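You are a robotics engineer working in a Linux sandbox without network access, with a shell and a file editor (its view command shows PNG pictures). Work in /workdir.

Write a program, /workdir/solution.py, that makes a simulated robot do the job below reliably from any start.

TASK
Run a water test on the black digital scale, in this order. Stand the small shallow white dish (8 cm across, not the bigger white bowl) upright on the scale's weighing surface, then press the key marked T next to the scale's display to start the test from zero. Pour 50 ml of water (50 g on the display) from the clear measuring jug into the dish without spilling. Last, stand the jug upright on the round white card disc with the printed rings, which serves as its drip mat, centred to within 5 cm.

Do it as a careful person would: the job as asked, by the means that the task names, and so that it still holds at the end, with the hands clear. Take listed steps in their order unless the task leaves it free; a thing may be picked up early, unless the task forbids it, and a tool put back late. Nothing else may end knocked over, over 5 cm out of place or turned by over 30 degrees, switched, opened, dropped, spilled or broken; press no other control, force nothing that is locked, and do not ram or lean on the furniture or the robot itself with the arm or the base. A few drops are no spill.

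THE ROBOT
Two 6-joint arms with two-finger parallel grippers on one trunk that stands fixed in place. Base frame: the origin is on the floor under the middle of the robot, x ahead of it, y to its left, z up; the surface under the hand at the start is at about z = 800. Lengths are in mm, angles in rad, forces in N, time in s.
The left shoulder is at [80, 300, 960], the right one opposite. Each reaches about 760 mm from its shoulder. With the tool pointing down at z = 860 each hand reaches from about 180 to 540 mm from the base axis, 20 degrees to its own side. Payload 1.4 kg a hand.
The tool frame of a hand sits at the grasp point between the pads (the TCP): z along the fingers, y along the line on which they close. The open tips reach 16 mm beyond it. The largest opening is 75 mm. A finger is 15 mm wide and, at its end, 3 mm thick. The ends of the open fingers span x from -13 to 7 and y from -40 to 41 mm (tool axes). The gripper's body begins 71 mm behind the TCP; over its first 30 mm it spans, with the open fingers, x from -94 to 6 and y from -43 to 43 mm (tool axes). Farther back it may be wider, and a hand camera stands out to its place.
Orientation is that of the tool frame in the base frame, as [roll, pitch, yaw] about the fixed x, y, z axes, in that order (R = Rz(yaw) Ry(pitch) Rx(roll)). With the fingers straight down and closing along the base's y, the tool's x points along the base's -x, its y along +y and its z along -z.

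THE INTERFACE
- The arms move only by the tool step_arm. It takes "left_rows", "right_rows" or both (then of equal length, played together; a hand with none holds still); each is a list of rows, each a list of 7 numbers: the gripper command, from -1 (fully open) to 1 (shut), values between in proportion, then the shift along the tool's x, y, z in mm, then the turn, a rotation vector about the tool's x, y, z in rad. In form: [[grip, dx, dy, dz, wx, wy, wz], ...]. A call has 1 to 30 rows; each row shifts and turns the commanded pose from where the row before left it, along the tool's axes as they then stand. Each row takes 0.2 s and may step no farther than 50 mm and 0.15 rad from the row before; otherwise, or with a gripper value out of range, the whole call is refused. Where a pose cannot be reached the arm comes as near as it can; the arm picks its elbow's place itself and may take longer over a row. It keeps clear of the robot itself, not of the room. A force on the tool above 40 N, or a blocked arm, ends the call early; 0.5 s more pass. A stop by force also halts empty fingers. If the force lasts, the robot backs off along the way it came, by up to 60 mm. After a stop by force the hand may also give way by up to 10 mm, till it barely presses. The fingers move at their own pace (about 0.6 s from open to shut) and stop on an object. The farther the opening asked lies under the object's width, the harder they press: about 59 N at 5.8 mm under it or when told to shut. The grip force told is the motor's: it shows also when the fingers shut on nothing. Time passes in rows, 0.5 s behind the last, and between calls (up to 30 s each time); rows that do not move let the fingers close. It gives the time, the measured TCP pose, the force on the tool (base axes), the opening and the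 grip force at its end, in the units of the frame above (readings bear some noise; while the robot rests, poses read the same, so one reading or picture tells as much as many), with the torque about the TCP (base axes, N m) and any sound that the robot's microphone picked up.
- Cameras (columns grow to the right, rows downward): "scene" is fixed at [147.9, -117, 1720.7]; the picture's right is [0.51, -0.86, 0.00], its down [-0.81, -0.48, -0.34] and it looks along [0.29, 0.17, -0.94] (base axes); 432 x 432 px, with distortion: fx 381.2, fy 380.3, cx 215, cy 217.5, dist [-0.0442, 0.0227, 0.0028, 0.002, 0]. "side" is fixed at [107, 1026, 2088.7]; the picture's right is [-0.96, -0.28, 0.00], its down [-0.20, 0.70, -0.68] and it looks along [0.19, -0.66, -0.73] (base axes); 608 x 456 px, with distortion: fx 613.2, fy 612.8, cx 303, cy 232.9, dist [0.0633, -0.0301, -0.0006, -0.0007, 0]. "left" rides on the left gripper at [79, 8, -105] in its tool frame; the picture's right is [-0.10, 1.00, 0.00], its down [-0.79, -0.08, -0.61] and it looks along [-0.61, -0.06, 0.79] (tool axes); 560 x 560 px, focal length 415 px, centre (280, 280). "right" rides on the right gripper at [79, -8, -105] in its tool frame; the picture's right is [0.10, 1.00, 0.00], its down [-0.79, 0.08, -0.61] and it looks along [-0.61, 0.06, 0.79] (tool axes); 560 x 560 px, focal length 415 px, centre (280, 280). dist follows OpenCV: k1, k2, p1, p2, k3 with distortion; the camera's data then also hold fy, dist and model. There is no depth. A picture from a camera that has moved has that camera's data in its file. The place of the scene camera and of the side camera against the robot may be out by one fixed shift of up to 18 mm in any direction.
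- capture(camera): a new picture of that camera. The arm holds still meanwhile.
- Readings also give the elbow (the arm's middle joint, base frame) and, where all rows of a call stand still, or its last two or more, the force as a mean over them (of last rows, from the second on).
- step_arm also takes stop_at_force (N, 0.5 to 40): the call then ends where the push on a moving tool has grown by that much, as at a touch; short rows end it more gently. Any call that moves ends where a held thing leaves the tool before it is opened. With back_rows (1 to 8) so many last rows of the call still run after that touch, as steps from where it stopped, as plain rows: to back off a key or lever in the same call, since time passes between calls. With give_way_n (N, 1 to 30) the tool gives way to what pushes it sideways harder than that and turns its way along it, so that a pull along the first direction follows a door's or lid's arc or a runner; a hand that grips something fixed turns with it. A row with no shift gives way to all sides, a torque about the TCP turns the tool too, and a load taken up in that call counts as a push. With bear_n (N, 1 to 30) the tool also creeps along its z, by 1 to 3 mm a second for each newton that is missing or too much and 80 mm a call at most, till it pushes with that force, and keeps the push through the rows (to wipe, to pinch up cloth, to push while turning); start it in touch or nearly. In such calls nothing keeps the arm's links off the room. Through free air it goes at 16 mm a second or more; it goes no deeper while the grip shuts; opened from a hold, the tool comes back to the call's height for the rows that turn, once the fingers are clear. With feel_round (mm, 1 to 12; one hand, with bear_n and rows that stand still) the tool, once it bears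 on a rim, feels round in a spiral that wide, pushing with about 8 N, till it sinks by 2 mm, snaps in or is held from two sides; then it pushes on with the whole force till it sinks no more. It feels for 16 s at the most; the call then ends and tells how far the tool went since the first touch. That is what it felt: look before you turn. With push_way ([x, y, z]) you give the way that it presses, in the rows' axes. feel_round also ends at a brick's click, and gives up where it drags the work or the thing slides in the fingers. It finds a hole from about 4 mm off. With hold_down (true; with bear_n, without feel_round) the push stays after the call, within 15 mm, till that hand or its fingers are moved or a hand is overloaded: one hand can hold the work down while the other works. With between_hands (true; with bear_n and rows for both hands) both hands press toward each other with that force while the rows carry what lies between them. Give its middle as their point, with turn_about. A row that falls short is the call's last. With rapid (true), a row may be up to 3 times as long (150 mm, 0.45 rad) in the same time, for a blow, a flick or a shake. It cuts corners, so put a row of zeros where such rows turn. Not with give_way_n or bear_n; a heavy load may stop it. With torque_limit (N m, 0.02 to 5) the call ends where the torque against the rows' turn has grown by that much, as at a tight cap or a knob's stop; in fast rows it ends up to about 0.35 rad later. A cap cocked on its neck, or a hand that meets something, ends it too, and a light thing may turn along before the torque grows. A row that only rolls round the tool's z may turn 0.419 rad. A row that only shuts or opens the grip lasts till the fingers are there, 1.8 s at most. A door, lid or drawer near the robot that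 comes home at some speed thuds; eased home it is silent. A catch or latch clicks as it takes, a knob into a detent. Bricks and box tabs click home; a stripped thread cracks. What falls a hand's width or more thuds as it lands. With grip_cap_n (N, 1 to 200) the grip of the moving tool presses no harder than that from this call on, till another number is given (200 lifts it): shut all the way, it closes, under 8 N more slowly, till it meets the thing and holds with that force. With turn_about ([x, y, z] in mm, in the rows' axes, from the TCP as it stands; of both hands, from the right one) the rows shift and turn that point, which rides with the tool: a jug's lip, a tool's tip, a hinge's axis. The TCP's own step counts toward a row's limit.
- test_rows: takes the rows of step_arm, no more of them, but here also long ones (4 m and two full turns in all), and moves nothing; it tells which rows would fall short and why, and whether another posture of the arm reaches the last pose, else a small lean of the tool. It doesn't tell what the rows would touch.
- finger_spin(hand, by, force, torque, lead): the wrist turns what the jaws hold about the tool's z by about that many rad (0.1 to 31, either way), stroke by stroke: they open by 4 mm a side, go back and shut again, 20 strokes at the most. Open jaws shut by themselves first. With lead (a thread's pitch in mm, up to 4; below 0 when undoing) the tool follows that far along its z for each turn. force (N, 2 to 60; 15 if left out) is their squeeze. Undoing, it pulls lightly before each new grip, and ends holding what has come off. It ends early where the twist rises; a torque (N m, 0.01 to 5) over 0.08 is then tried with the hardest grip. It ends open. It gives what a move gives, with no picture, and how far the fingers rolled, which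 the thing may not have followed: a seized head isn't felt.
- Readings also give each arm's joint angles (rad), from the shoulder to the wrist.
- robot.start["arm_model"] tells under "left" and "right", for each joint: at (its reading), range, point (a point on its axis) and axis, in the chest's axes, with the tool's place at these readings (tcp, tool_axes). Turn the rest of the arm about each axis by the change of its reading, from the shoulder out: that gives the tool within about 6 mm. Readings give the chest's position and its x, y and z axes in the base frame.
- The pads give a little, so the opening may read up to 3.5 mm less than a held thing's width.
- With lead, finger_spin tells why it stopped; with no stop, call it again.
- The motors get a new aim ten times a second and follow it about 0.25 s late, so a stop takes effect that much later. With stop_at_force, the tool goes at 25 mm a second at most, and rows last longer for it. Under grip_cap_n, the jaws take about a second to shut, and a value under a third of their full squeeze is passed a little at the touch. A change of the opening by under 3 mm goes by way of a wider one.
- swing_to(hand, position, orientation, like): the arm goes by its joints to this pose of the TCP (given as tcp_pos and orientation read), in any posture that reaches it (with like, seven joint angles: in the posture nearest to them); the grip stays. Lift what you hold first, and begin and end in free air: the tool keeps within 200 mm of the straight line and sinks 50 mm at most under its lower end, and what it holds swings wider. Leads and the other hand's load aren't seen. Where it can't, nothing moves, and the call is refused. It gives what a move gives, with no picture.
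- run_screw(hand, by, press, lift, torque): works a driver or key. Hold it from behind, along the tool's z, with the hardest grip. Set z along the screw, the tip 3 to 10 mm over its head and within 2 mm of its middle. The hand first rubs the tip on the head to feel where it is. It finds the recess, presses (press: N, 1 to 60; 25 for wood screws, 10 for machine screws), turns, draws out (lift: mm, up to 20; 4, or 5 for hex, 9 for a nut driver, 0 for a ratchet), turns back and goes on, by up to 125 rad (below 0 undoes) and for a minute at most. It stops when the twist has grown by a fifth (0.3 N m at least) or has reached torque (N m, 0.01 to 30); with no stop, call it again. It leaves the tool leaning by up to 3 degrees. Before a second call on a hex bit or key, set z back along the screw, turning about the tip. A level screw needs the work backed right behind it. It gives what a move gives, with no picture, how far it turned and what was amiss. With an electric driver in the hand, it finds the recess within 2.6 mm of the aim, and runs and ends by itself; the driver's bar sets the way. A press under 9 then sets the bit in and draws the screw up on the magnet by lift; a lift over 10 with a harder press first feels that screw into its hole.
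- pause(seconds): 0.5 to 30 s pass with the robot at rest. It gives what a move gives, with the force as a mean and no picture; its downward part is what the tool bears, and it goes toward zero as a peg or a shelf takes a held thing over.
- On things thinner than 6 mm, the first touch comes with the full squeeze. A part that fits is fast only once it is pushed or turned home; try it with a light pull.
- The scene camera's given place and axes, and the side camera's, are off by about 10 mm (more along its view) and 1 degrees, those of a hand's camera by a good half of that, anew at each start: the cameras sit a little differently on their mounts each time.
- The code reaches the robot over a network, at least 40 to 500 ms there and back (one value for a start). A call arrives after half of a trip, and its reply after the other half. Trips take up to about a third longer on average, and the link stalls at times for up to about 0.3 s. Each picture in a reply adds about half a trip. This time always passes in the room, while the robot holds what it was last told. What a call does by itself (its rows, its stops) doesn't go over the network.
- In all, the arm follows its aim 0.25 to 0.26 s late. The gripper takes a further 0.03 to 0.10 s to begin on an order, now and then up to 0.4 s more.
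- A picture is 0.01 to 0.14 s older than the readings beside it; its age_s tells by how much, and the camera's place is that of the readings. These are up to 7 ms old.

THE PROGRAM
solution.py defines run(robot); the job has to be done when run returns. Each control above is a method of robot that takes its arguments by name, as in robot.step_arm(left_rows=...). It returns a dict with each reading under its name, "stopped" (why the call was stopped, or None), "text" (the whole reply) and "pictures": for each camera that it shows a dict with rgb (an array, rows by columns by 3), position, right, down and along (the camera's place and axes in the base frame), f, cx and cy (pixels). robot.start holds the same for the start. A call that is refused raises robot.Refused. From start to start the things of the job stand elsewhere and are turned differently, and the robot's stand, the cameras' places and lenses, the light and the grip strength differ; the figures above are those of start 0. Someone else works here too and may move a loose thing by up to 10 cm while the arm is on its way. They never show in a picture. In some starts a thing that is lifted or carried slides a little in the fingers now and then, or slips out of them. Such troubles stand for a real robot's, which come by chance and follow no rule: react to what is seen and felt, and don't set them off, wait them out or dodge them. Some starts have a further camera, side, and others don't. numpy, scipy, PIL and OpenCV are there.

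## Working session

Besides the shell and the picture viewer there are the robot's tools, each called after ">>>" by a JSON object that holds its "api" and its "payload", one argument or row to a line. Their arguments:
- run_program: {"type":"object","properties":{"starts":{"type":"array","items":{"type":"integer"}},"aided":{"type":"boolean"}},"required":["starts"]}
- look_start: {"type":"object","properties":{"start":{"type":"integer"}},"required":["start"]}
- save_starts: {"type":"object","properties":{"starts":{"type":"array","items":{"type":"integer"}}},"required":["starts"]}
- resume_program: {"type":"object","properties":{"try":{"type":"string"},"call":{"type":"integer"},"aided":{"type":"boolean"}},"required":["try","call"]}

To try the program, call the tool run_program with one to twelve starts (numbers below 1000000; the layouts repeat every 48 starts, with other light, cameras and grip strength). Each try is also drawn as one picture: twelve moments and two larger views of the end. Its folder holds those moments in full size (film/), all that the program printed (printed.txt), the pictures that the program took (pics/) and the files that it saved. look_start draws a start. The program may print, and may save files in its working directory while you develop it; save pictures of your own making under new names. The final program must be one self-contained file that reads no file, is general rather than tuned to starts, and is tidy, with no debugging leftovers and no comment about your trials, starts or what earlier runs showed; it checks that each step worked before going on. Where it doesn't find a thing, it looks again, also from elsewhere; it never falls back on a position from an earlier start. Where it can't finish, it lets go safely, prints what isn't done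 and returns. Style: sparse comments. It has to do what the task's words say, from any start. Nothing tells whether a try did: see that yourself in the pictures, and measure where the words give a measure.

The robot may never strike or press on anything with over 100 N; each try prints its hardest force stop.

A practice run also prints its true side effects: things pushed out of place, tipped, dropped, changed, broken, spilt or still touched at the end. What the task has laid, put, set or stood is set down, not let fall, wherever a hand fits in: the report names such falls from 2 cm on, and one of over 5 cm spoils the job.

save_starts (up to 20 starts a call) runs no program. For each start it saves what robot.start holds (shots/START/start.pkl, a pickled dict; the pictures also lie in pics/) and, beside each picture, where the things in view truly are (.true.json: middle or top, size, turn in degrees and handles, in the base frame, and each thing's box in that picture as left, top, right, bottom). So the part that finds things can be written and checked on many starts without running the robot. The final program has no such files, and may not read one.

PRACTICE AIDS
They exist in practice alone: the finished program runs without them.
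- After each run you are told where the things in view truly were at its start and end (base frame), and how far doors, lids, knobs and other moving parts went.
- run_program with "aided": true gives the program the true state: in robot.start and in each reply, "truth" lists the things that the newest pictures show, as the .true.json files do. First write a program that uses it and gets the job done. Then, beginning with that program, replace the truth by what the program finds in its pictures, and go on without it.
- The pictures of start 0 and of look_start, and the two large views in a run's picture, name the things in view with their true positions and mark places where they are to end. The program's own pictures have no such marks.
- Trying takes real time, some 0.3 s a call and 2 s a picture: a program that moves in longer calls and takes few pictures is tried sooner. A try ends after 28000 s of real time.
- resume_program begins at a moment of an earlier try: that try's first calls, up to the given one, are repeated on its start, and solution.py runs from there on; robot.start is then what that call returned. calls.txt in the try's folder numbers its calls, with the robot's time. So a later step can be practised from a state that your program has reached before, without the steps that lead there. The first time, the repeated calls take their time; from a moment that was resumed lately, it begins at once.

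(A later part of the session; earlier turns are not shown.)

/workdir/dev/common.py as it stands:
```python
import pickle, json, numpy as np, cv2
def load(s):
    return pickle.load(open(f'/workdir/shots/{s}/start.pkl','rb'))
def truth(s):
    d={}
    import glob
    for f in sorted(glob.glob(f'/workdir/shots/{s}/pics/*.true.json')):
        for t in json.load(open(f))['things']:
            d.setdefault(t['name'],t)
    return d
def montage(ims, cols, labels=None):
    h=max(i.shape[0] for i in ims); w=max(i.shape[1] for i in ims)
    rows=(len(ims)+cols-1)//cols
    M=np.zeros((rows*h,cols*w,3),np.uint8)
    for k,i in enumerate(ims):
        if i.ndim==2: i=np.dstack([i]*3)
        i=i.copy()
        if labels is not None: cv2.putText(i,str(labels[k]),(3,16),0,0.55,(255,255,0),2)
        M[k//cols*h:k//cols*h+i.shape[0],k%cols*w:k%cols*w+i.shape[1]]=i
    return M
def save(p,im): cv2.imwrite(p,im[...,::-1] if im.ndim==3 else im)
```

```bash
cd /workdir && cat dev/parts/d_things.py dev/parts/e_bench.py
```

```text
# ---------------------------------------------------------------- things
# An edge is three points: one on it, one further along it, and one on the side that is higher
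# in the thing's colour mix.

PALE = (-0.7, 0.0, 1.0)
BRIGHT = (0.5, 0.5, 0.0)
GREEN = (-6.0, 9.0, -2.5)
DIGITS = (  # 0 to 9 in the display's typeface, as 22 rows of 16 bits
    "000003c00ff01ff83c383c3c381c781c781e781e781e781e781e781e781c381c381c3c3c1e780ff007e00000",
    "0000000007c00fc03fc039c021c001c001c001c001c001c001c001c001c001c001c001c003fc3ffe3ffe0000",
    "000007c01ff83ffc3c3c381c001c001c003c007c00f801f003e007c00f001e003c003c007ffc7ffe7ffc0000",
    "000003801ff03ff83c7c783c003c003c003c00f803e003e003f8003c001c001e781e783c3e7c3ff80ff00000",
    "0000000000f801f801f803f803f807380e380e381c38383838387078707e7fff7fff00380038003800380000",
    "00001fc03ffc3ff83c0038003800380039e03ff83ffc3c3c001e001e001e001e301e783c3c7c1ff80ff00000",
    "000003800ff01ff83e3c3c183800780078007bf07ff87e7c783c781e781e781e381e3c3c1e7c1ff807f00000",
    "00007fc07ffc7ffc003c003c0038007000f000e001e001c003c003800780078007000f000f000f000f000000",
    "000003801ff03ff83c3c783c781c383c383c1ff80ff01ff03c3c781c781e781e781e781e3c3c3ff80ff00000",
    "000007c01ff03ff83c78783c781c781c781c781e783e3efe1ffe0f9c001c001c003c38383ef81ff00fe00000",
)
GLYPHS = [cv2.resize(np.float32(bits), (48, 66)) for bits in
          np.unpackbits(np.frombuffer(bytes.fromhex("".join(DIGITS)), np.uint8)).reshape(10, 22, 16)]


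def polyline(points, inside):
    points = np.asarray(points, float)
    middles = (points[1:] + points[:-1]) / 2
    return np.stack([middles, points[1:], middles + inside(middles)], 1)


def ring(radius, z, sign=1, count=36):
    return polyline(circle(radius, z, np.linspace(0, 360, count + 1)), lambda p: p * [-0.05 * sign, -0.05 * sign, 0])


def rectangle(x, half_x, half_y, z, sign, counts):
    edges = []
    for side in (1, -1):
        edges.append(polyline(np.linspace((side * half_x, -0.9 * half_y, z), (side * half_x, 0.9 * half_y, z),
                                          counts[0] + 1), lambda p: np.array([-side * sign, 0, 0])))
        edges.append(polyline(np.linspace((-0.9 * half_x, side * half_y, z), (0.9 * half_x, side * half_y, z),
                                          counts[1] + 1), lambda p: np.array([0, -side * sign, 0])))
    return np.vstack(edges) + [x, 0, 0]


def flanks(low, high, radii, eye, count, widen=1.0):
    """The two outline edges of a cone, widened along y, as seen from `eye` (one a pose)."""
    low, high, stretch = np.array(low, float), np.array(high, float), np.array([1, widen, 1])
    length = norm(high - low)
    axis, sight = (high - low) / length, eye / stretch - low
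    along = (sight @ axis)[:, None]
    distance = norm(sight - along * axis, axis=-1, keepdims=True) + 1e-6
    toward = (sight - along * axis) / distance
    cosine = np.clip((radii[0] + (radii[1] - radii[0]) * along / length) / distance, -1, 1)
    edges = []
    for side in (1, -1):
        out = cosine * toward + side * np.sqrt(1 - cosine ** 2) * np.cross(axis, toward)
        points = np.linspace(low + out * radii[0], high + out * radii[1], count + 1, axis=1)
        middles = (points[:, 1:] + points[:, :-1]) / 2
        edges.append(np.stack([middles, points[:, 1:], middles - out[:, None]], 2))
    return np.concatenate(edges, 1) * stretch


class Thing:
    """Something with a known outline. Its pose has the origin under its middle."""

    mix, turns = PALE, [0]
    name = height = radius = foot = least = None  # least: the score that counts as seen

    def __init__(self):
        self.pose = None

    def edges(self, eye, detailed):
        raise NotImplementedError

    def outline(self, local):
        return norm(local[..., :2], axis=-1) - self.radius

    def distance(self, points):
        local = apply(inv(self.pose), points)
        return prism(self.outline(local), local[..., 2] - self.height)

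    def hull(self):
        angles = np.arange(0, 360, 30)
        return np.vstack([circle(self.foot, 0, angles), circle(self.radius, self.height, angles)])

    def bottom(self, pose):
        return apply(pose, self.hull())[:, Z].min()

    def evidence(self, view, poses, blur_mm, detailed):
        """Summed edge response and the number of edge points in sight, for each pose."""
        camera = view.camera
        edges = self.edges(apply(inv(poses), origin(camera)), detailed)
        local = apply(inv(camera) @ poses, edges.reshape(*edges.shape[:-3], -1, 3))
        point, ahead, inside = np.moveaxis(view.lens(local).reshape(len(poses), -1, 3, 2), 2, 0)
        normal = (ahead - point)[..., ::-1] * [1, -1]
        normal *= (np.sign(np.sum(normal * (inside - point), -1)) / (norm(normal, axis=-1) + 1e-9))[..., None]
        pixels = blur_mm * view.focal[0] / np.median(norm(local[:, 0], axis=-1))
        slope = view.slope(self.mix, 2 ** (np.clip(round(2 * np.log2(pixels)), 0, 7) / 2))
        shown = sample(view.free, point) > 0
        return np.sum(np.sum(sample(slope, point) * normal, -1) * shown, -1), shown.sum(-1), point.shape[1]

    def score(self, views, poses, blur_mm, detailed=True):
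        total, shown, count = np.zeros(len(poses)), np.zeros(len(poses)), 1
        for view in views:
            pixels = view.project(apply(poses, (0, 0, self.height / 2)))
            near = np.flatnonzero(np.all(np.abs(pixels - view.centre) < view.centre + 80, -1))
            for part in np.array_split(near, len(near) // 1500 + 1) if len(near) else []:
                response, seen, count = self.evidence(view, poses[part], blur_mm, detailed)
                total[part] += response
                shown[part] += seen
        return total / np.maximum(shown, 0.7 * count)

    def refine(self, views, pose, moves, stages=((4, 4), (2, 2), (1, 1), (1, 0.3))):
        """Climbs the score; `moves(size)` gives the small motions that are allowed."""
        for blur_mm, size in stages:
            for _ in range(10):
                poses = pose @ moves(size)
                scores = self.score(views, poses, blur_mm)
                pose = poses[np.argmax(scores)]
                if np.argmax(scores) == 0:
                    break
        return pose, (scores.max() + self.score(views, pose[None], 2.5, False)[0]) / 2

    def fit(self, views, pose, pivot, spread):
        """Like refine, for a thing that may also lean about `pivot`: samples ever closer to the best."""
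        random, mean, cover = np.random.default_rng(0), np.zeros(6), np.eye(6)
        for blur_mm in (4, 4, 3, 3, 2, 2, 2, 1.4, 1.4, 1, 1, 1):
            steps = random.multivariate_normal(mean, cover, 240)
            poses = pose @ shift(*pivot) @ twist(steps * spread) @ shift(*-pivot)
            scores = self.score(views, poses, blur_mm)
            best = np.argsort(0.004 * np.sum(steps ** 2, 1) - scores)[:36]
            mean, cover = steps[best].mean(0), 0.7 * np.cov(steps[best].T) + 0.3 * cover
        return poses[best[0]], scores[best[0]]

    def slides(self, size):
        x, y, yaw = grid(*[(0, -size, size)] * 2, (0, -size, size) if len(self.turns) > 1 else (0,))
        return shift(x, y) @ turn(Z, 0.8 * yaw)

    def orient(self, views, pose):
        return pose

    def doubt(self, views, pose):
        return 0.0

    def search(self, views, centre, reach, resting):
        """The best match within `reach` (x, y) of `centre`, and its score."""
        poses = resting(self, *grid(*(np.arange(-r, r + 1, 8) + c for r, c in zip(reach, centre)), self.turns))
        scores, found = self.score(views, poses, 5, False), []
        for _ in range(4):
            pose = poses[np.argmax(scores)]
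            scores[norm(origin(poses) - origin(pose), axis=-1) < 25] = -1
            pose, score = self.refine(views, self.orient(views, pose), self.slides)
            if tilt_of(pose) > 1:
                pose = self.fit(views, pose, np.array([0, 0, self.height / 2]), np.array([6, 6, 2, 4, 4, 3]))[0]
                pose, score = self.refine(views, self.orient(views, pose), self.slides)
            found.append((pose, score - self.doubt(views, pose)))
        return max(found, key=lambda match: match[1])


class Hub(Thing):
    """The disc's yellow middle, as it shows where the disc is taken for the dish's rim."""

    height = 29.0
    RING = ring(14, height, -1, 30)

    def edges(self, eye, detailed):
        return self.RING


class Dish(Thing):
    name, height, radius, foot, least = "dish", 30.0, 42.0, 26.0, 0.56
    weight, weight_at, opening, squeeze, berth = 0.85, (0, 0, 12), 30.0, 20.0, 12.0
    play = (2, 5, 5, 6, 2, 1)
    RIM = ring(radius, height - 1, count=48)
    WALL = 76  # degrees of slope at the rim

    def edges(self, eye, detailed):
        return self.RIM

    def doubt(self, views, pose):
        return max(Hub().score(views, pose[None], 2.5)[0] - 0.25, 0)


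class Disc(Thing):
    name, height, radius, foot, least = "disc", 2.0, 46.5, 46.5, 0.5
    RINGS = np.vstack([ring(radius, height), ring(15.5, height, -1, 30)])

    def edges(self, eye, detailed):
        return self.RINGS

    def glimpse(self, view):
        """Pose and score of the best match of the printed rings, which show even through the jug."""
        points = sheet(self.pose @ shift(z=self.height), 150, 150, 1.0)
        colours, shown = view.colours(points)
        blueness = cv2.GaussianBlur(np.log(colours + 12) @ np.float32([-1, 0, 1]), (0, 0), 1)
        blueness -= cv2.GaussianBlur(blueness, (0, 0), 4)
        radii = norm(sheet(shift(), 32, 32, 1.0), axis=-1)
        rings = np.float32(np.interp(radii, [10, 11.5, 14, 16.5, 25.5, 27.3, 29.5], [-5, -8, -9, 0, 0, 2, 0]))
        rings -= cv2.GaussianBlur(rings, (0, 0), 4)
        matches = cv2.matchTemplate(blueness / (np.abs(blueness) + 0.03), rings, cv2.TM_CCOEFF_NORMED)
        _, score, _, (column, row) = cv2.minMaxLoc(matches * shown[32:-31, 32:-31])
        return shift(*points[row:row + 64, column:column + 64].mean((0, 1))[:2], TABLE), score


class Block(Thing):
    HALF = None

    def outline(self, local):
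        return prism(*np.moveaxis(np.abs(local[..., :2]) - self.HALF, -1, 0))


class Box(Block):
    """A kraft gift box: it has nearly the bench's colour, so only its outline gives it away."""

    height, least, mix, turns = 31.0, 0.57, GREEN, np.arange(0, 90, 10)
    HALF = np.array([45.0, 45.0])
    LID = rectangle(0, 41, 41, height, 1, (6, 6))

    def edges(self, eye, detailed):
        return self.LID


class Scale(Block):
    """The display is on the -x side."""

    name, height, least, mix, turns = "scale", 18.0, 0.58, BRIGHT, np.arange(0, 360, 10)
    HALF = np.array([110.0, 84.0])
    PAN, KEY, DISPLAY = np.array([18.0, 0, 18]), np.array([-86.0, -55, 21]), np.array([-85.0, 0, 18])
    WINDOW = rectangle(DISPLAY[0], 12.25, 30.25, height, 1, (10, 6))
    BODY = np.vstack([WINDOW[::2], rectangle(0, *HALF, 12, -1, (5, 6))])

    def edges(self, eye, detailed):
        return self.WINDOW if detailed else self.BODY

    def hull(self):
        return self.BODY[:, 0]

    def read(self, view, pose):
        """The grams on the display, or None."""
        green = view.colours(sheet(pose @ shift(*self.DISPLAY), 12, 30, 0.25))[0][..., 1] + 1
        ink = 1 - green / cv2.GaussianBlur(cv2.dilate(green, np.ones((25, 25))), (0, 0), 6)
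        ink = np.pad(ink[4:-4, 4:-4], 12)
        matches = np.array([cv2.matchTemplate(ink, glyph, cv2.TM_CCOEFF_NORMED)[8:20].max(0) for glyph in GLYPHS])
        for count in (3, 2, 1):
            columns = np.round(65 + 47.6 * (np.arange(count) - (count - 1) / 2)).astype(int)
            scores = np.array([matches[:, column - 6:column + 7].max(1) for column in columns])
            if scores.max(1).min() > 0.78:
                return int("".join(map(str, scores.argmax(1))))
        return None


class Jug(Thing):
    """The handle is on the +x side and the spout on the -x side."""

    name, height, radius, foot, least, mix = "jug", 145.5, 59.5, 50.5, 0.38, (-0.9, 0.0, 1.0)
    weight, weight_at, opening, squeeze, berth = 6.0, (0, 0, 40), 36.0, 200.0, 20.0
    play = (3, 3, 5, 3, 2.5, 1.5)
    HANDLE = 95.0
    LIP = np.array([-72.0, 0, 145])

    def edges(self, eye, detailed):
        angles = np.arange(0, 361, 6 if detailed else 15)
        spout = detailed * 12.5 * np.exp(-((angles - 180) / 17.0) ** 2)
        rim = polyline(circle(self.radius + spout, self.height, angles), lambda p: p * [-0.002, -0.002, -0.03])
        foot = polyline(circle(self.foot, 3.5, np.linspace(-70, 70, 13 if detailed else 7)),
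                        lambda p: p * [-0.02, -0.02, 0])
        parts = [np.broadcast_to(rim, (len(eye), *rim.shape)),
                 apply(turn(Z, heading(eye)), foot.reshape(-1, 3)).reshape(len(eye), -1, 3, 3),
                 flanks((0, 0, 5), (0, 0, 140), (self.foot, self.radius), eye, 16 if detailed else 8)]
        if detailed:
            parts += [flanks((self.HANDLE, 0, 40), (self.HANDLE, 0, 122), (6.5, 6.5), eye, 10, 1.62),
                      flanks((62, 0, 134), (86, 0, 133), (6.5, 6.5), eye, 5, 1.62)]
        return np.concatenate(parts, 1)

    def outline(self, local):
        along = local[..., 0] - np.clip(local[..., 0], -self.radius, self.HANDLE - 5)
        return np.minimum(super().outline(local), np.hypot(along, local[..., 1]) - 12)

    def hull(self):
        return np.vstack([super().hull(), self.LIP, (self.HANDLE + 7, 0, 35), (self.HANDLE + 7, 0, 138)])

    def slides(self, size):
        x, y, yaw = grid(*[(0, -size, size)] * 3)
        return shift(x, y) @ turn(Z, 0.8 * yaw)

    def orient(self, views, pose):
        poses = pose @ self.slides(2.5)[::3]
        pose = poses[np.argmax(self.score(views, poses, 2.5, False))]
        poses = pose @ turn(Z, np.arange(0, 360, 2.5))
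        return poses[np.argmax(self.score(views, poses, 2.5))]


# ---------------------------------------------------------------- bench

class Bench:
    """Where there is bare wood, and how far a point is from whatever stands about."""

    STEP = 4.0
    WHOLE = (550, 0), (320, 520)  # middle and reach of a search
    AREA = sheet(shift(550, 0, TABLE), 400, 640, STEP)

    def __init__(self, things):
        self.things = self.obstacles = things
        self.bare = np.zeros(self.AREA.shape[:2], bool)
        self.front = self.clutter = None

    def map(self, views):
        for view in views:
            self.bare |= bare_wood(view, self.AREA)
        middle = np.abs(self.AREA[0, :, Y]) < 350
        self.front = self.AREA[self.bare[:, middle].mean(1) > 0.6, 0, X].min()
        for thing in self.things:
            self.bare |= thing.outline(apply(inv(thing.pose), self.AREA)) < 20 + 0.25 * thing.height
        taken = np.uint8(~self.bare & (self.AREA[..., X] > self.front + 20))
        taken = cv2.morphologyEx(taken, cv2.MORPH_OPEN, np.ones((3, 3), np.uint8))
        inside, outside = (cv2.distanceTransform(mask, cv2.DIST_L2, 5) for mask in (taken, 1 - taken))
        self.clutter = (outside - inside) * self.STEP
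        self.obstacles = self.things
        for box in (Box() for _ in range(4)):
            box.pose, score = box.search(views, *self.WHOLE, self.vacant)
            if score < box.least:
                break
            self.obstacles += (box,)

    def vacant(self, thing, x, y, yaw):
        """Those of the places where a thing that the map does not show could stand."""
        places = origin(shift(x, y, TABLE))
        room = np.min([other.outline(apply(inv(other.pose), places)) for other in self.things], axis=0)
        free = (room > thing.HALF[0] - 12) & (self.distance(places) > 0) & (x > self.front + 40)
        return shift(x[free], y[free], TABLE) @ turn(Z, yaw[free])

    def distance(self, points, skip=()):
        """Unknown things are taken to be low, except far out to the left, where tall ones stand."""
        beside = sample(self.clutter, (self.AREA[0, 0, 1::-1] - points[..., 1::-1]) / self.STEP)
        above = points[..., Z] - TABLE
        nearest = np.minimum(prism(beside, above - 55), prism(np.maximum(beside, 390 - points[..., Y]), above - 280))
        for thing in self.obstacles:
            if thing not in skip:
                nearest = np.minimum(nearest, thing.distance(points))
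        return nearest
```

```bash
cd /workdir && cat dev/parts/f_robot.py; cat dev/mock.py; cat dev/expw.py
```

```text
# ---------------------------------------------------------------- looking, moving, gripping

PARK = np.array([0, -45, 108, 78, 0, 0.0])
SURVEY = [(300, 290, 1060, 0, 78, 0), (330, 250, 1070, -35, 70, -85), (380, 270, 1060, -5, 62, -25),
          (470, 230, 1060, -25, 55, 10), (400, 150, 1050, -55, 62, -20), (430, 150, 1050, 0, 62, 100),
          (330, 170, 1060, -25, 72, 65)]  # x, y, z, azimuth, down, roll of the left hand
ARMS_APART = 150.0


def best(scores, what):
    if np.max(scores, initial=-np.inf) == -np.inf:
        raise Failure("there is no room to " + what)
    return np.argmax(scores)


def merit(room, clearance, least=5.0):
    """Rates ways by their room to the joint limits and their clearance."""
    return np.where((room > 1) & (clearance > least), np.minimum(room, 10) + np.minimum(clearance, 30) / 3, -np.inf)


class Worker:
    """The skills that the job is built from."""

    def __init__(self, robot):
        self.robot = robot
        self.arms = {hand: Arm(robot, hand) for hand in SIDE}
        self.left, self.right = self.arms.values()
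        self.things = self.scale, self.dish, self.disc, self.jug = Scale(), Dish(), Disc(), Jug()
        self.bench = Bench(self.things)

    def other(self, arm):
        return self.right if arm is self.left else self.left

    def nearest(self, thing):
        return self.left if origin(thing.pose)[Y] > 0 else self.right

    def apart(self, arm, points):
        other = self.other(arm)
        taken = other.skeleton(np.array([other.aim, *other.planned])).reshape(-1, 3)
        return cKDTree(taken).query(points)[0].min(-1)

    def clearance(self, arm, poses, skip=(), opening=None):
        centres, radii = arm.spheres(poses, opening)
        gaps = np.min([self.bench.distance(centres, skip), trunk_distance(centres), centres[..., Z] - TABLE + 8], 0)
        return np.minimum((gaps - radii).min(-1), self.apart(arm, arm.skeleton(poses)) - ARMS_APART)

    def route(self, arm, goal):
        """The lowest way for the empty hand that keeps clear, and the clearance that it lacks."""
        routes = [arm.sweep(arm.aim, goal)]
        for height in (950, 1000, 1040, 1080):
            stops = [arm.raised(pose, max(height, pose[2, 3])) for pose in (arm.aim, goal)]
            routes.append(arm.sweep(arm.aim, *stops, goal))
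        routes.append(arm.sweep(arm.aim, stops[0], forward(arm.shoulder, PARK), stops[1], goal))
        ends = self.clearance(arm, np.array([arm.aim, goal]))
        lacks = []
        for route in routes:
            away = norm(origin(route)[:, None] - origin(np.array([arm.aim, goal])), axis=-1)
            needed = np.minimum((ends - 3 + 0.15 * away).min(1), 35)
            lacks.append(max(np.max(needed - self.clearance(arm, route)), 0))
        return routes[np.argmin(lacks)], min(lacks)

    def travel(self, arm, goal):
        arm.follow(self.route(arm, goal)[0])

    def travel_to_best(self, arm, goals, rating, what):
        """Goes to the goal that rates best once the way there is counted in."""
        routes = {}
        while (choice := best(rating, what)) not in routes:
            routes[choice], lack = self.route(arm, goals[choice])
            rating[choice] -= lack / 5
        arm.follow(routes[choice])

    def park(self, arm):
        arm.opening = FULL_GAP
        if np.abs(arm.solve(arm.aim) - PARK).max() > 3:
            self.travel(arm, forward(arm.shoulder, PARK))

    def resting(self, thing, x, y, yaw):
        """How a thing rests at a place: on the bench, on the scale, or leaning on the scale's edge."""
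        place = shift(x, y, TABLE)
        if thing not in (self.dish, self.jug):
            return place @ turn(Z, yaw)
        local = apply(inv(self.scale.pose), origin(place))[..., :2]
        out = local - np.clip(local, -Scale.HALF, Scale.HALF)
        gap, away = norm(out, axis=-1), turn(Z, facing(self.scale.pose) + heading(out))
        lean = np.degrees(np.arctan2(Scale.height, gap + thing.foot)) * (gap > 0) * (gap < thing.foot - 6)
        leaning = away @ shift(thing.foot) @ turn(Y, lean) @ shift(-thing.foot) @ inv(away)
        return place @ shift(z=Scale.height * (gap == 0)) @ leaning @ turn(Z, yaw)

    def survey(self, calibrate=False):
        """Looks the whole bench over with all cameras; returns the things that it has missed."""
        views, arms = [], [arm for arm in self.arms.values() if not arm.held]
        for arm in arms if not calibrate else ():
            self.park(arm)
        for arm in arms:
            side = SIDE[arm.hand]
            for x, y, z, azimuth, down, roll in SURVEY:
                pose = shift(x, y * side, z) @ pointing(azimuth * side, down, roll * side)
                if self.apart(arm, arm.skeleton(pose)) > ARMS_APART:
                    arm.follow(arm.sweep(arm.aim, pose))
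                    views.append(arm.look())
            arm.follow(arm.sweep(arm.aim, forward(arm.shoulder, PARK)))
        if calibrate:
            Calibration(self.arms, views).fit()
        overview = View(self.robot.capture(camera="scene")["pictures"]["scene"])
        held = [arm.held for arm in self.arms.values()]
        missed = [thing for thing in self.things if thing not in held and not self.find(thing, views, overview)]
        self.bench.map(views + [overview])
        return missed

    def find(self, thing, views, overview):
        hint, hint_score = thing.search([overview], *Bench.WHOLE, self.resting)
        pose, score = thing.search(views, origin(hint), (56, 56), self.resting)
        if score < thing.least:
            pose, score = thing.search(views, *Bench.WHOLE, self.resting)
        if thing.pose is None or max(score, hint_score) >= thing.least:
            thing.pose = hint if score < min(thing.least, hint_score) else pose
        for view in views:
            view.slopes.clear()
        return score >= thing.least

    def viewpoints(self, arm, points, distance, skip):
        """Free hand poses whose camera takes in the points, with their ratings."""
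        target = (points.min(0) + points.max(0)) / 2
        azimuth, down, roll, stretch, row = grid(range(-75, 76, 15), range(35, 90, 10), range(-105, 106, 35),
                                                 (0.85, 1, 1.2, 1.5, 1.9, 2.4), (0.25, 0.38))
        poses = pointing(heading(target - arm.shoulder) + azimuth, down, roll)
        rays = np.column_stack([0 * row, -row, 1 + 0 * row]) * (distance * stretch)[:, None]
        poses[:, :3, 3] = target - apply(poses @ arm.mount, rays[:, None])[:, 0]
        free = finger_mask(arm.mount, FULL_GAP, arm.view.lens, arm.view.free.shape)
        free = cv2.erode(free, np.ones((31, 31), np.uint8), borderValue=0)
        shown = sample(free, arm.view.lens(apply(inv(poses @ arm.mount), points))).mean(-1)
        keep = (arm.room(poses) > 2) & (shown > 0.6)
        poses, shown, stretch = poses[keep], shown[keep], stretch[keep]
        eyes = origin(poses @ arm.mount)
        sight = np.linspace(eyes, target, 10, axis=1)[:, 1:-2]
        hidden = np.minimum(self.bench.distance(sight, skip).min(1), self.apart(arm, sight) - 60) < 20
        elevation = np.degrees(np.arcsin((eyes - target)[:, Z] / norm(eyes - target, axis=1)))
        rating = (merit(arm.room(poses), self.clearance(arm, poses), 20) / 10 + 12 * shown - 3 * stretch - 4 * hidden
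                  - np.abs(elevation - 52) / 12 - np.abs(arm.solve(poses) - arm.joints).max(1) / 150)
        return poses, rating

    def inspect(self, arm, thing, count):
        """Pictures of a thing from `count` sides, taken from above the height of the jug."""
        points, views = apply(thing.pose, thing.hull()), []
        arm.opening = FULL_GAP
        for _ in range(count):
            poses, rating = self.viewpoints(arm, points, 270 + 0.6 * thing.height, [thing])
            lowest = np.min(arm.spheres(poses)[0][..., Z], axis=1)
            rating -= np.clip(TABLE + self.jug.height + 30 - lowest, 0, None) / 8
            for view in views:
                rating += np.minimum(norm(origin(poses @ arm.mount) - origin(view.camera), axis=1), 220) / 50
            self.travel_to_best(arm, poses, rating, "look at the " + thing.name)
            views.append(arm.look())
        return views

    def spot(self, thing, views, reach=128):
        """Updates a thing's pose if the pictures show it near where it was."""
        pose, score = thing.search(views, origin(thing.pose), (reach, reach), self.resting)
        if score >= thing.least:
            thing.pose = pose
        return score >= thing.least

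    def locate(self, arm, thing, count=1):
        """Finds a thing afresh from close by; if it is not near, anywhere on the bench."""
        surveyed = False
        for _ in range(5):
            last, views = origin(thing.pose), self.inspect(arm, thing, count)
            if self.spot(thing, views):
                if norm(origin(thing.pose) - last) < 40:
                    return views
            elif count < 3:
                count = 3
            elif surveyed:
                break
            else:
                self.survey()
                surveyed = True
        raise Failure(f"the {thing.name} cannot be found")

    def confirm(self, arm, thing, expected, tolerance):
        """Checks from where the hand is that a thing has stayed; returns its pose as seen."""
        pose, score = thing.refine([arm.look(rest=0)], expected, thing.slides)
        if score < thing.least - 0.1 or norm(origin(pose) - origin(expected)) > tolerance:
            raise Failure(f"the {thing.name} is not where it was")
        return pose

    def approach(self, grip):
        """Tool poses in the thing's frame: two places to look from, then the grip."""
        if np.all(grip[..., 2, 2] < -0.5):
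            return [grip @ shift(z=-125), grip @ shift(z=-55), grip]
        back = -np.sign(grip[Y, Z])
        return [shift(y=70 * back, z=100) @ grip @ turn(Y, 25), shift(y=45 * back) @ grip, grip]

    def rate_grip(self, arm, thing, poses, grips):
        tools = np.stack([poses @ stage for stage in (*self.approach(grips), shift(z=22) @ grips)])
        skip = [thing, self.disc] + [self.scale] * bool(np.all(poses[..., Z, 3] > TABLE + Scale.height - 2))
        return merit(arm.room(tools).min(0), self.clearance(arm, tools, skip, thing.opening).min(0))

    def grasp(self, arm, thing, grip, watcher):
        """Closes in by stages, and backs out if the watcher's camera misses the thing at any of them."""
        far, near, _ = self.approach(grip)
        arm.opening = thing.opening
        self.travel(arm, thing.pose @ far)
        if watcher is not arm:
            arm.planned = [thing.pose @ near, thing.pose @ grip]
            self.inspect(watcher, thing, 1)
            arm.planned = []
        way_back, seen = [], thing.pose
        try:
            for stage in (far, between(far, near, 0.5), near, between(near, grip, 0.5), grip):
                if way_back:
                    arm.line(thing.pose @ stage, pace=12)
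                way_back.insert(0, arm.aim)
                if watcher is not arm:
                    seen = self.confirm(watcher, thing, seen, 16 if stage is far else 12)
                elif stage is not grip:
                    thing.pose = self.confirm(arm, thing, thing.pose, 16)
        except Failure:
            arm.line(*way_back, pace=15)
            raise
        arm.settle()
        arm.held, arm.grip, arm.taken_from, arm.lifted = thing, grip, thing.pose, False
        arm.weight_at = apply(inv(grip), thing.weight_at)
        arm.set_opening(0, 7, grip_cap_n=thing.squeeze)
        self.check_grip(arm)
        if watcher is not arm:
            self.park(watcher)

    def check_grip(self, arm):
        if not 1.5 < arm.gap < 20:
            raise Failure(f"the {arm.held.name} is not in the hand")

    def measure_grip(self, arm, view):
        """Finds how the held thing truly hangs in the hand."""
        thing = arm.held
        pose, score = thing.fit([view], arm.pose @ inv(arm.grip), origin(arm.grip), np.array(thing.play))
        if score > thing.least - 0.1:
            arm.grip = inv(pose) @ arm.pose

    def waypoint(self, thing, pose):
        """How a thing hangs on its way to or from a pose: a pouring jug upright and drawn back."""
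        if thing is not self.jug or tilt_of(pose) < 27:
            return pose
        back, aside = grid(range(20, 81, 15), range(-45, 46, 15))
        options = shift(*origin(pose)[:2], thing.bottom(pose)) @ turn(Z, facing(pose)) @ shift(back, aside, -6)
        room = self.bench.distance(origin(options) * [1, 1, 0] + [0, 0, TABLE], [thing, self.disc]) - thing.foot
        return options[np.argmax(np.minimum(room, thing.berth) - np.hypot(back, aside) / 6)]

    def lowest_way(self, arm, ends):
        """The raised ends and the bow of a low way for the held thing: clear, and over bare wood if it can be."""
        thing, ways = arm.held, []
        skip = [thing, self.disc]
        for height, bow in grid(TABLE + np.array([20, 32, 44, 60, 80, 110, 175]), range(-120, 121, 30)).T:
            stops = [shift(z=max(height - thing.bottom(end), 0)) @ end for end in ends]
            poses = bowed(*stops, bow, 15)
            hull, tools = apply(poses, thing.hull()), poses @ arm.grip
            clearance = min(self.bench.distance(hull, skip).min(), self.clearance(arm, tools, [thing]).min())
            below = apply(poses, circle(thing.foot, 0)) * [1, 1, 0] + [0, 0, TABLE]
            uneven = (self.bench.distance(below, skip) < 8) | (below[..., X] < self.bench.front + 25)
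            lack, rise = max(thing.berth - clearance, 0), height - TABLE
            cost = (lack ** 2 / 4 + lack + 100 * max(1 - arm.room(tools).min(), 0)
                    + 4 * uneven.any(1).sum() + rise ** 2 / 70 + abs(bow) / 7)
            ways.append((cost, *stops, bow))
        return min(ways, key=lambda way: way[0])[1:]

    def carry(self, arm, goal, land=False):
        """Takes up the held thing's weight and brings it to a pose; in one call, if it sags much on the way."""
        thing, start = arm.held, arm.aim @ inv(arm.grip)
        first, last, bow = self.lowest_way(arm, [self.waypoint(thing, pose) for pose in (start, goal)])
        loading = np.linspace(arm.weight, thing.weight, 5 if arm.weight < thing.weight else 1)[1:]
        unloading = np.linspace(thing.weight, 0, 5 if land else 1)[1:]
        legs = (start, first, 0, 7), (first, last, bow, 13), (last, goal, 0, 7)
        for haste in np.arange(1, 2.8, 0.1):
            way = np.concatenate([bowed(*leg, pace * haste, 2.8 * haste) for *leg, pace in legs]) @ arm.grip
            if len(loading) + len(way) + len(unloading) <= ROWS or arm.sag(way, thing, arm.grip).max() < SAFE_SAG:
                break
        arm.lifted = True
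        arm.follow([arm.aim] * len(loading) + list(way) + [way[-1]] * len(unloading),
                   np.r_[loading, [thing.weight] * len(way), unloading])
        self.check_grip(arm)

    def set_down(self, arm, spot):
        self.carry(arm, shift(z=-2) @ spot, land=True)
        self.release(arm)

    def release(self, arm):
        """Opens the hand, going along with a thing that settles from a lean; lifts it off a rim and backs away."""
        thing, frame = arm.held, arm.aim @ inv(arm.grip)
        far, near, grip = self.approach(arm.grip)
        thing.pose = self.resting(thing, *origin(frame)[:2], facing(frame))
        settling = origin(thing.pose @ grip) - origin(arm.aim)
        frame = shift(*settling * (0 < settling[Z] < 15)) @ frame
        arm.held, arm.weight, arm.opening = None, 0.0, thing.opening
        arm.follow([between(arm.aim, frame @ grip, share) for share in (0, 0.3, 0.7, 1, 1)], grip_cap_n=200)
        clear = shift(z=20 * (grip[Z, Z] < -0.5)) @ frame @ between(grip, near, 0.25)
        arm.follow([*straight([arm.aim, clear, frame @ near], 10), *straight([frame @ near, frame @ far], 25)])
"ideal robot + perfect vision: checks planning on all layouts"
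import sys,time,traceback,numpy as np,sol,sv
from sol import *
from common import truth,load
np.set_printoptions(suppress=True,precision=1,linewidth=170)
class Mock:
    class Refused(Exception): pass
    def __init__(s,n,moves={}):
        s.start=load(n);s.r=dict(s.start);s.T=truth(n);s.job=None;s.t=0;s.worst={};s.calls=0;s.pics=0;s.tag=''
        s.P={k:sv.truepose(s.T,k) for k in('dish','disc','scale','jug')}
        for k,d in moves.items(): s.P[k]=shift(*d)@s.P[k]
        s.cmd={};c=s.T['kitchen scale pan']['top'];s.T['gift box lid']=dict(centre=[c[0]-13,c[1]+215,824],yaw=-86,size=[82,82,15],foot_top_z=[816,831]);s.T.pop('gift box',0)
        for h in SIDE:
            P=shift(*s.r[h+'_tcp_pos']);P[:3,:3]=Rotation.from_euler('xyz',s.r[h+'_orientation']).as_matrix();s.cmd[h]=P
        s.grams=0;s.shifts=0;s.rec=[]
    def note(s,k,v):
        if v<s.worst.get(k,(1e9,))[0]: s.worst[k]=(round(float(v)),s.tag)
    def step_arm(s,left_rows=None,right_rows=None,**kw):
        h='left' if left_rows else 'right';arm=s.job.arms[h];ps=[];s.calls+=1
        for r in left_rows or right_rows:
            assert norm(r[1:4])<=50 and norm(r[4:])<=.15
            s.cmd[h]=s.cmd[h]@twist(np.r_[r[1:4],np.degrees(r[4:])]);s.t+=.2
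            k=int(np.argmin([norm(c-s.cmd[h]) for c,p in s.rec]));ps.append(s.rec[k][1])
        s.t+=.9;ps=np.array(ps);s.note('room',arm.room(ps).min());s.note('aim',arm.room(arm.aim))
        if arm.held: s.note('lag',-norm(origin(s.cmd[h])-origin(ps[-1])))
        if arm.held is s.job.jug and len(ps)>1: s.note('v',-norm(np.diff(origin(ps),axis=0),axis=1).max());s.note('z',-apply(ps@inv(arm.grip),s.job.jug.hull())[...,2].min(1).max()+800)
        c,rad=arm.spheres(ps);s.note('table',(c[...,2]-800-rad).min())
        s.note('trunk',(trunk_distance(c)-rad).min());s.note('arms',s.job.apart(arm,arm.skeleton(ps)).min())
        for n,t in s.T.items():
            if n in('spray bottle','bead bowl','gift box lid','steel bench block'):
                l=apply(inv(shift(*t['centre'][:2],800)@turn(Z,t['yaw'])),c)
                o=norm(l[...,:2],axis=-1)-60 if n=='bead bowl' else prism(*np.moveaxis(np.abs(l[...,:2])-np.array(t['size'][:2])/2,-1,0))
                s.note('clutter',(prism(o,c[...,2]-t['foot_top_z'][1])-rad).min())
                if arm.held:
                    hp=apply(ps@inv(arm.grip),arm.held.hull());l=apply(inv(shift(*t['centre'][:2],800)@turn(Z,t['yaw'])),hp)
                    o=norm(l[...,:2],axis=-1)-60 if n=='bead bowl' else prism(*np.moveaxis(np.abs(l[...,:2])-np.array(t['size'][:2])/2,-1,0))
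                    s.note('heldclut',prism(o,hp[...,2]-t['foot_top_z'][1]).min())
        for t in s.job.things:
            if t.pose is None: continue
            if arm.held is t:
                s.P[t.name]=arm.aim@inv(arm.grip)
                for u in s.job.things:
                    if u is not t and u.name!='disc' and t.name=='jug': s.note('jug',u.distance(apply(ps@inv(arm.grip),t.hull())).min())
            elif s.tag not in('grasp','release','tare') and t.name!='disc': s.note('things',(t.distance(c)-rad).min())
        P=ps[-1];s.r=dict(s.r);s.r.update({h+'_tcp_pos':P[:3,3],h+'_orientation':Rotation.from_matrix(P[:3,:3]).as_euler('xyz'),h+'_finger_gap':max(arm.opening,10 if arm.held else 0),'stopped':None,'clock':s.t,'text':'click'})
        if s.tag=='dose': s.grams+=10
        return s.r
    def capture(s,camera):
        s.pics+=1;return {'pictures':{camera:s.start['pictures'][camera]}}
sol.FLEX*=0;sol.FRICTION*=0;sol.BACKLASH*=0
_c=Arm.command
def command(a,p,w):
    c=_c(a,p,w);M.rec=M.rec[-150:]+[(c,p)];return c
Arm.command=command
M=None
def tagged(name):
    f=getattr(Job,name)
    def g(self,*a,**k):
        old=M.tag;M.tag=name;M.shifts+=name=='shift_jug'
        try: return f(self,*a,**k)
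        finally: M.tag=old
    setattr(Job,name,g)
for n in('prepare','travel','travel_to_best','grasp','release','tare','pour','carry','set_down','dose','shift_jug'): tagged(n)
def standing(t):
    if t.name is None: c=M.T['kitchen scale pan']['top'];return shift(c[0]-13,c[1]+215,800)@turn(Z,4)
    P=M.P[t.name];return shift(*P[:2,3],818 if t.name=='dish' and P[2,3]>812 else 800)@turn(Z,heading(P[:3,0]))
Thing.search=lambda t,*a:(standing(t),.9)
Thing.refine=lambda t,v,p,*a:(p,.9)
Thing.fit=lambda t,v,p,*a:(p,.9)
Scale.read=lambda *a:min(M.grams,50)
Calibration.__init__=Calibration.fit=lambda *a:None;sol.fingertip_pixels=lambda v:0
def fakebare(view,pts):
    b=pts[...,0]>M.T['kitchen scale pan']['top'][0]-340
    for n,t in M.T.items():
        if 'size' in t and 'centre' in t and n not in('measuring jug','dip dish','braiding disc','gift box lid'): b&=norm(pts[...,:2]-t['centre'][:2],axis=-1)>max(t['size'][:2])/2
    return b&(pts[...,0]<M.T['kitchen scale pan']['top'][0]+200)
sol.bare_wood=fakebare
init=Job.__init__
def init2(self,r): init(self,r);r.job=self
Job.__init__=init2
def go(n,moves={}):
    global M
    M=Mock(n,moves);t=time.time()
    import io,contextlib;o=io.StringIO()
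    try:
        with contextlib.redirect_stdout(o): run(M)
    except Exception: traceback.print_exc()
    print(n,o.getvalue().replace('the display shows 50 g\n','').strip()[:150].replace('\n','|'),M.job.pourer and M.job.pourer.hand[0],'sh',M.shifts,'t',round(M.t),'cpu',round(time.time()-t),'dish',(M.P['dish'][:2,3]-M.T['kitchen scale pan']['top'][:2]).round(),'off',round(norm((M.P['jug']-M.P['disc'])[:2,3])),' '.join(f'{k}:{v[0]}{v[1][:3]}' for k,v in M.worst.items()))
if __name__=='__main__':
    for n in map(int,sys.argv[1:]): go(n)
import sol,numpy as np,time
from sol import *
import wrap as W
def make(snap,mode,dz=0,beyond=9,t0=52.5,t1=56.5,rate=.15):
    def run(robot):
        j=W.restore(robot,snap);arm=j.pourer;j.poor_eyes=[]
        _,spot,az=j.plan_pour(arm,origin(j.dish.pose))
        spot=origin(j.dish.pose)+apply(turn(Z,az),(beyond,0,dz))
        def tip(*t): arm.follow([pouring_pose(spot,az,x)@arm.grip for x in t])
        arm.line(pouring_pose(spot+[0,0,-dz],az,42)@arm.grip,pouring_pose(spot,az,49)@arm.grip,pace=4);arm.settle(1,3);j.weigh()
        W.log('lip',apply(arm.pose@inv(arm.grip),Jug.LIP),'dish',origin(j.dish.pose),az)
        tip(*np.linspace(49,t0,10));t=t0
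        while t<t1:
            if mode=='rows':
                ts=t+np.arange(1,26)*rate*.2;tip(*ts);t=ts[-1];j.weigh()
            else:
                c=arm.reply['clock'];t+=.5;tip(t)
                while W.s.clock<c+.5/rate-.3: j.weigh()
        tip(t-3,t-6);arm.hold(5);j.weigh()
        tip(*range(46,30,-3));j.weigh()
        W.end()
    return run
def onpan(snap,off,tilts):
    def run(robot):
        j=W.restore(robot,snap);arm=j.pourer;j.poor_eyes=[]
        _,spot,az=j.plan_pour(arm,origin(j.dish.pose))
        spot=origin(j.dish.pose)+off
        def tip(*t): arm.follow([pouring_pose(spot,az,x)@arm.grip for x in t])
        arm.line(pouring_pose(spot,az,42)@arm.grip,pouring_pose(spot,az,49)@arm.grip,pace=4);arm.settle(1,3);j.weigh()
        for t in tilts:
            tip(*np.linspace(49,t,5),t,t,t,t,t,t,t-2,49,49,49,49);g=j.weigh()
            if g>=3: break
        tip(*range(46,30,-3));j.weigh()
        W.end()
    return run
def sideview(j,spot,az,dist=260,up=80):
    w=j.watcher;target=spot+[0,0,55]-apply(turn(Z,az),(25,0,0))
    want=target+apply(turn(Z,az+90*SIDE[w.hand]),(dist,0,up))
    a,down,roll,row=grid(range(-60,61,5),range(20,90,5),range(-30,31,10),(.2,.3))
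    poses=pointing(heading(target-want)+a,down,roll)
    rays=np.column_stack([0*row,-row,1+0*row])*dist
    poses[:,:3,3]=target-apply(poses@w.mount,rays[:,None])[:,0]
    ok=(w.room(poses)>2)&(j.clearance(w,poses)>0)
    d=norm(origin(poses@w.mount)-want,axis=1)+1e4*~ok
    return poses[np.argmin(d)],d.min()
def film(snap,dz=0,beyond=9,t0=52.6,steps=6,per=14,dt=.45):
    def run(robot):
        j=W.restore(robot,snap);arm=j.pourer;j.poor_eyes=[]
        _,spot,az=j.plan_pour(arm,origin(j.dish.pose))
        spot=origin(j.dish.pose)+apply(turn(Z,az),(beyond,0,dz))
        def tip(*t): arm.follow([pouring_pose(spot,az,x)@arm.grip for x in t])
        p,d=sideview(j,origin(j.dish.pose),az);W.log('side',d);j.travel(j.watcher,p)
        arm.line(pouring_pose(spot+[0,0,-dz],az,42)@arm.grip,pouring_pose(spot,az,49)@arm.grip,pace=4);arm.settle(1,3)
        W.log('lip',apply(arm.pose@inv(arm.grip),Jug.LIP),'dish',origin(j.dish.pose),az)
        tip(*np.linspace(49,t0,10));t=t0
        for k in range(steps):
            for _ in range(per): j.watcher.look(0);time.sleep(.15)
            t+=dt;tip(t)
        tip(t-3,t-6);arm.hold(5);j.watcher.look(0)
        W.end()
    return run
```

```bash
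cd /workdir && ls runs | tail -22; cat dev/wrap.py; cat dev/wet.py dev/final.py; ls dev/*.pkl runs/*/snap16*.pkl 2>/dev/null | tail
```

```text
051_start509
052_start16
053_start16
054_start0
055_start558
055_start607
055_start656
055_start706
056_start755
056_start804
056_start853
056_start902
061_start804
061_start902
062_start4121
062_start4122
062_start4123
062_start4125
063_start509
064_start509
065_start902
066_start902
"development wrapper: logs what the program sees against the truth"
import sys,pickle,time,os,traceback,numpy as np,sol,sv
from sol import *
np.set_printoptions(suppress=True,precision=1,linewidth=200)
NAMES={'dish':'dip dish','disc':'braiding disc','jug':'measuring jug','scale':'kitchen scale pan'}
class S: pass
s=S()
def log(*a): print(f'{s.clock:6.1f} #{s.n}','  '*len(s.stack),*a,file=s.f,flush=True)
class Proxy:
    def __init__(p,r): p.r=r;p.start=r.start;p.Refused=r.Refused;p.take(r.start)
    def take(p,r):
        for t in r.get('truth') or []:
            o=s.T.get(t['name'])
            if o and 'centre' in t and t['name'] in NAMES.values() and s.job and not any(a.held and NAMES[a.held.name]==t['name'] for a in s.job.arms.values()) and norm(np.subtract(t['centre'],o['centre']))>2.5: log('MOVED',t['name'],o['centre'],o['yaw'],'->',t['centre'],t['yaw'],t['tilt'])
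            if o and 'centre' in t and t['name'] not in NAMES.values() and t['name'] in('gift box','spray bottle','sponge','bead bowl','copper wire reel','steel bench block','rubber stamp','kitchen scale','tweezers','silver bangle') and norm(np.subtract(t['centre'],o['centre']))>1.5: log('KNOCK',t['name'],o['centre'],'->',t['centre'])
            s.T[t['name']]=t
        s.clock=r.get('clock',s.clock)
    def __getattr__(p,n):
        def f(**k):
            r=getattr(p.r,n)(**k);s.n+=1;p.take(r)
            for a in s.job.arms.values() if s.job else ():
                if n=='step_arm' and a.hand+'_rows' in k and a.held is s.job.jug and a.grip[2,2]>-.5 and a.lifted:
                    import blk;blk.S=SHOULDER[a.hand];a.reply=r;f=blk.feat(a.sent,a.reading(),r[a.hand+'_force']);s.lags.append((round(f['lag']),round(f['m']),s.n))
            if r['stopped']: log('STOPPED',r['stopped'])
            for l in r['text'].split('\n'):
                if any(w in l for w in('reach','heard','short')): log('TEXT',l[:160])
            return r
        return f
def true(t):
    if NAMES[t.name] in s.T: return sv.truepose(s.T,t.name)
def e(t,P):
    T=s.T.get(NAMES.get(t.name))
    if not T: return f'{origin(P)} {heading(P[:3,0]):.0f}'
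    if t.name=='scale': return f'err {sv.err(P,true(t))}'
    c=apply(P,{'jug':(14.7,0,72.5),'dish':(0,0,15),'disc':(0,0,1)}[t.name])
    return f"err {c-T['centre']} tilt {np.degrees(np.arccos(min(P[2,2],1))):.0f}/{T['tilt']}"+(f" yaw {wrap(heading(P[:3,0])-T['yaw']):.0f}" if t.name=='jug' else '')
def hook(cls,name,after=None,quiet=False):
    f=getattr(cls,name)
    def g(self,*a,**k):
        if not quiet: log(name,*[getattr(x,'name',None) or getattr(x,'hand','') for x in a])
        if name in('dose','pour','stand_jug','tare','place_dish'): snapshot()
        if name==STOP_AT: s.job.right.follow=s.job.left.follow=lambda *a,**k:None;raise SystemExit
        s.stack.append(name)
        try: r=f(self,*a,**k)
        except Failure as x:
            if not getattr(x,'seen',0): x.seen=1;log('FAIL',x)
            raise
        finally: s.stack.pop()
        try:
            if after: after(self,r,*a)
        except Exception as x: log('LOGERR',name,repr(x))
        return r
    setattr(cls,name,g)
def state(tag,arm):
    t=arm.held
    log(tag,'off',origin(arm.pose)-origin(arm.aim),np.degrees(rotvec(arm.pose@inv(arm.aim))),'gap',arm.gap,f'lag {norm(origin(arm.sent)-origin(arm.reading())):.0f}',*(('held',e(t,arm.pose@inv(arm.grip)),s.T.get(NAMES[t.name],{}).get('foot_top_z','')) if t else ()))
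def matched(tag):
    def f(t,r,*a):
        if 'search' not in s.stack and 'weigh' not in s.stack: log(tag,t.name,f'{r[1]:.2f}',e(t,r[0]))
    return f
def looked(arm,v,*a):
    s.views.append(dict(n=s.n,hand=arm.hand,camera=v.camera,joints=v.joints,gap=arm.gap,stack=list(s.stack),T=dict(s.T),tool=arm.pose,grip=arm.grip,poses={t.name:t.pose for t in s.job.things},right=s.job.right.pose,rgrip=s.job.right.grip))
def snapshot():
    import copy
    j=s.job;keep=[(o,o.robot) for o in (j,j.left,j.right)];views=[(a,a.view) for a in j.arms.values()]
    for o,_ in keep: o.robot=None
    for a,v in views: a.view=copy.copy(v or j.left.view);a.view.slopes={};a.view.rgb=None
    pickle.dump(j,open(f'snap{s.n}.pkl','wb'))
    for o,r in keep: o.robot=r
    for a,v in views: a.view=v
def restore(robot,path):
    begin();j=s.job=pickle.load(open(path,'rb'));p=Proxy(robot);j.robot=j.left.robot=j.right.robot=p
    return j
def begin(): s.f=open('log.txt','w');s.clock=0;s.n=0;s.stack=[];s.T={};s.job=None;s.views=[];s.lags=[]
def end():
    import resource;log('END','lag',sorted(s.lags)[-2:],'m',sorted(s.lags,key=lambda l:l[1])[-2:],'rss',resource.getrusage(0).ru_maxrss//1000);pickle.dump(s.views,open('views.pkl','wb'))
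STOP_AT=None
class Done(BaseException): pass
def install():
    for n in('prepare','place_dish','tare','pour','stand_jug','take_jug','shift_jug','locate','watch','dose','survey','set_down','review'): hook(Job,n)
    hook(Job,'grasp',lambda j,r,arm,*a:state('grasped',arm))
    hook(Job,'carry',lambda j,r,arm,*a:state('carried',arm),True)
    hook(Job,'measure_grip',lambda j,r,arm,*a:state('measured',arm),True)
    _rel=Job.release
    def rel(j,arm):
        t=arm.held;_rel(j,arm);log('released',e(t,t.pose))
    Job.release=rel
    hook(Job,'confirm',None,True)
    hook(Arm,'settle',lambda arm,*a:state('settled',arm),True)
    hook(Arm,'set_opening',lambda arm,r,*a:state(f'opening {a[0]}',arm),True)
    hook(Arm,'look',looked,True)
    hook(Disc,'glimpse',lambda t,r,*a:log('glimpse',f'{r[1]:.2f}',e(t,r[0])),True)
    for n in('search','refine','fit'): hook(Thing,n,matched(n),True)
    hook(Calibration,'fit',lambda c,r:(log('cal',len(c.links),c.values),pickle.dump(c.values,open('cal.pkl','wb'))),True)
    def weighed(j,r,*_):
        a=j.pourer;log('g',r,*((f'aim {np.degrees(np.arccos((a.aim@inv(a.grip))[2,2])):.2f} at {np.degrees(np.arccos(min(1,(a.pose@inv(a.grip))[2,2]))):.2f}',e(a.held,a.pose@inv(a.grip))) if a.held else ()))
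    hook(Job,'weigh',weighed,True)
    init=Job.__init__
    def init2(j,r): init(j,r);s.job=j
    Job.__init__=init2
install()
def upright(P,z): return shift(*origin(P)[:2],z)@turn(Z,facing(P))
_carry=Job.carry
def carry(j,arm,goal,land=False):
    t=arm.held;key=t.name+('-land' if land else '')+('-rim' if t is j.jug and arm.grip[2,2]<-.5 else '')
    if key in s.drops:
        gap=s.drops.pop(key);start=upright(arm.aim@inv(arm.grip),TABLE+24);end=upright(j.waypoint(t,goal),TABLE+24)
        p=between(start,end,.5)
        if gap is not None:
            e=end.copy();e[:2,3]=j.scale.pose[:2,3];ps=straight([start,end,e],2);p=shift(z=6)@ps[np.argmax(j.scale.outline(apply(inv(j.scale.pose),origin(ps)))<gap)]
        _carry(j,arm,p);arm.held=None;arm.set_opening(t.opening,3);arm.weight=0;arm.line(shift(z=25)@arm.aim@shift(z=-50));arm.set_opening(0,5);arm.held=t
        raise Failure('EMULATED drop '+key)
    return _carry(j,arm,goal,land)
Job.carry=carry
def drops(robot):
    import json;from common import truth
    D=json.load(open('/workdir/dev/drops.json'));T={t['name']:t for t in robot.start.get('truth') or []}
    for k,v in D.items():
        U=truth(int(k));N=[n for n in('dip dish','measuring jug','braiding disc') if n in T and n in U]
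        if N and all(norm(np.subtract(T[n]['centre'],U[n]['centre']))<2 for n in N): return v
    return {}
def run(robot):
    s.drops=drops(robot)
    begin()
    try: sol.run(Proxy(robot))
    except SystemExit: pass
    except BaseException: log('CRASH',traceback.format_exc());print('CRASH')
    finally: end()
import sys,glob; sys.path.insert(0,'/workdir/dev')
from common import *
ims=[];L=[]
for run in sys.argv[2:]:
    d=glob.glob(f'/workdir/runs/{run}*')[0]
    print(run,[ (l.split()[0],l.split()[3]) for l in open(d+'/log.txt') if ' g ' in l][::max(1,len(open(d+'/log.txt').readlines())//25)], [l.strip() for l in open(d+'/log.txt') if 'lip' in l or 'STOP' in l])
    fs=sorted((f for f in glob.glob(d+'/pics/*_left.png')),key=lambda f:int(f.split('/')[-1].split('_')[0]))[1:]
    k=int(sys.argv[1])
    for i in np.linspace(0,len(fs)-1,k+1)[1:].round().astype(int):
        ims.append(cv2.resize(cv2.imread(fs[i])[0:320,80:400,::-1],(270,270),interpolation=cv2.INTER_AREA));L.append(run+':'+fs[i].split('/')[-1][:3])
save('/tmp/m.png',montage(ims,6,L))
import sys,glob; sys.path.insert(0,'/workdir/dev')
from common import *
top=[];low=[];L=[]
for run in sys.argv[1:]:
  for d in sorted(glob.glob(f'/workdir/runs/{run}*')):
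    fs=sorted((f for f in glob.glob(d+'/pics/*_left.png')),key=lambda f:int(f.split('/')[-1].split('_')[0]))
    top.append(cv2.resize(cv2.imread(fs[-1])[...,::-1],(360,360),interpolation=cv2.INTER_AREA))
    im=cv2.imread(sorted(glob.glob(d+'/film/*.png'))[-1])[...,::-1]
    k=360/im.shape[1]; low.append(cv2.resize(im,None,fx=k,fy=k,interpolation=cv2.INTER_AREA)); L.append(d.split('start')[-1])
save('/tmp/m.png',montage(top+low,len(top),L+L))
runs/039_start23/snap163.pkl
runs/040_start22/snap162.pkl
runs/043_start22/snap168.pkl
runs/044_start10/snap161.pkl
runs/044_start10/snap168.pkl
runs/045_start44/snap166.pkl
runs/047_start147/snap160.pkl
runs/049_start81/snap167.pkl
runs/051_start509/snap167.pkl
runs/061_start902/snap163.pkl
```

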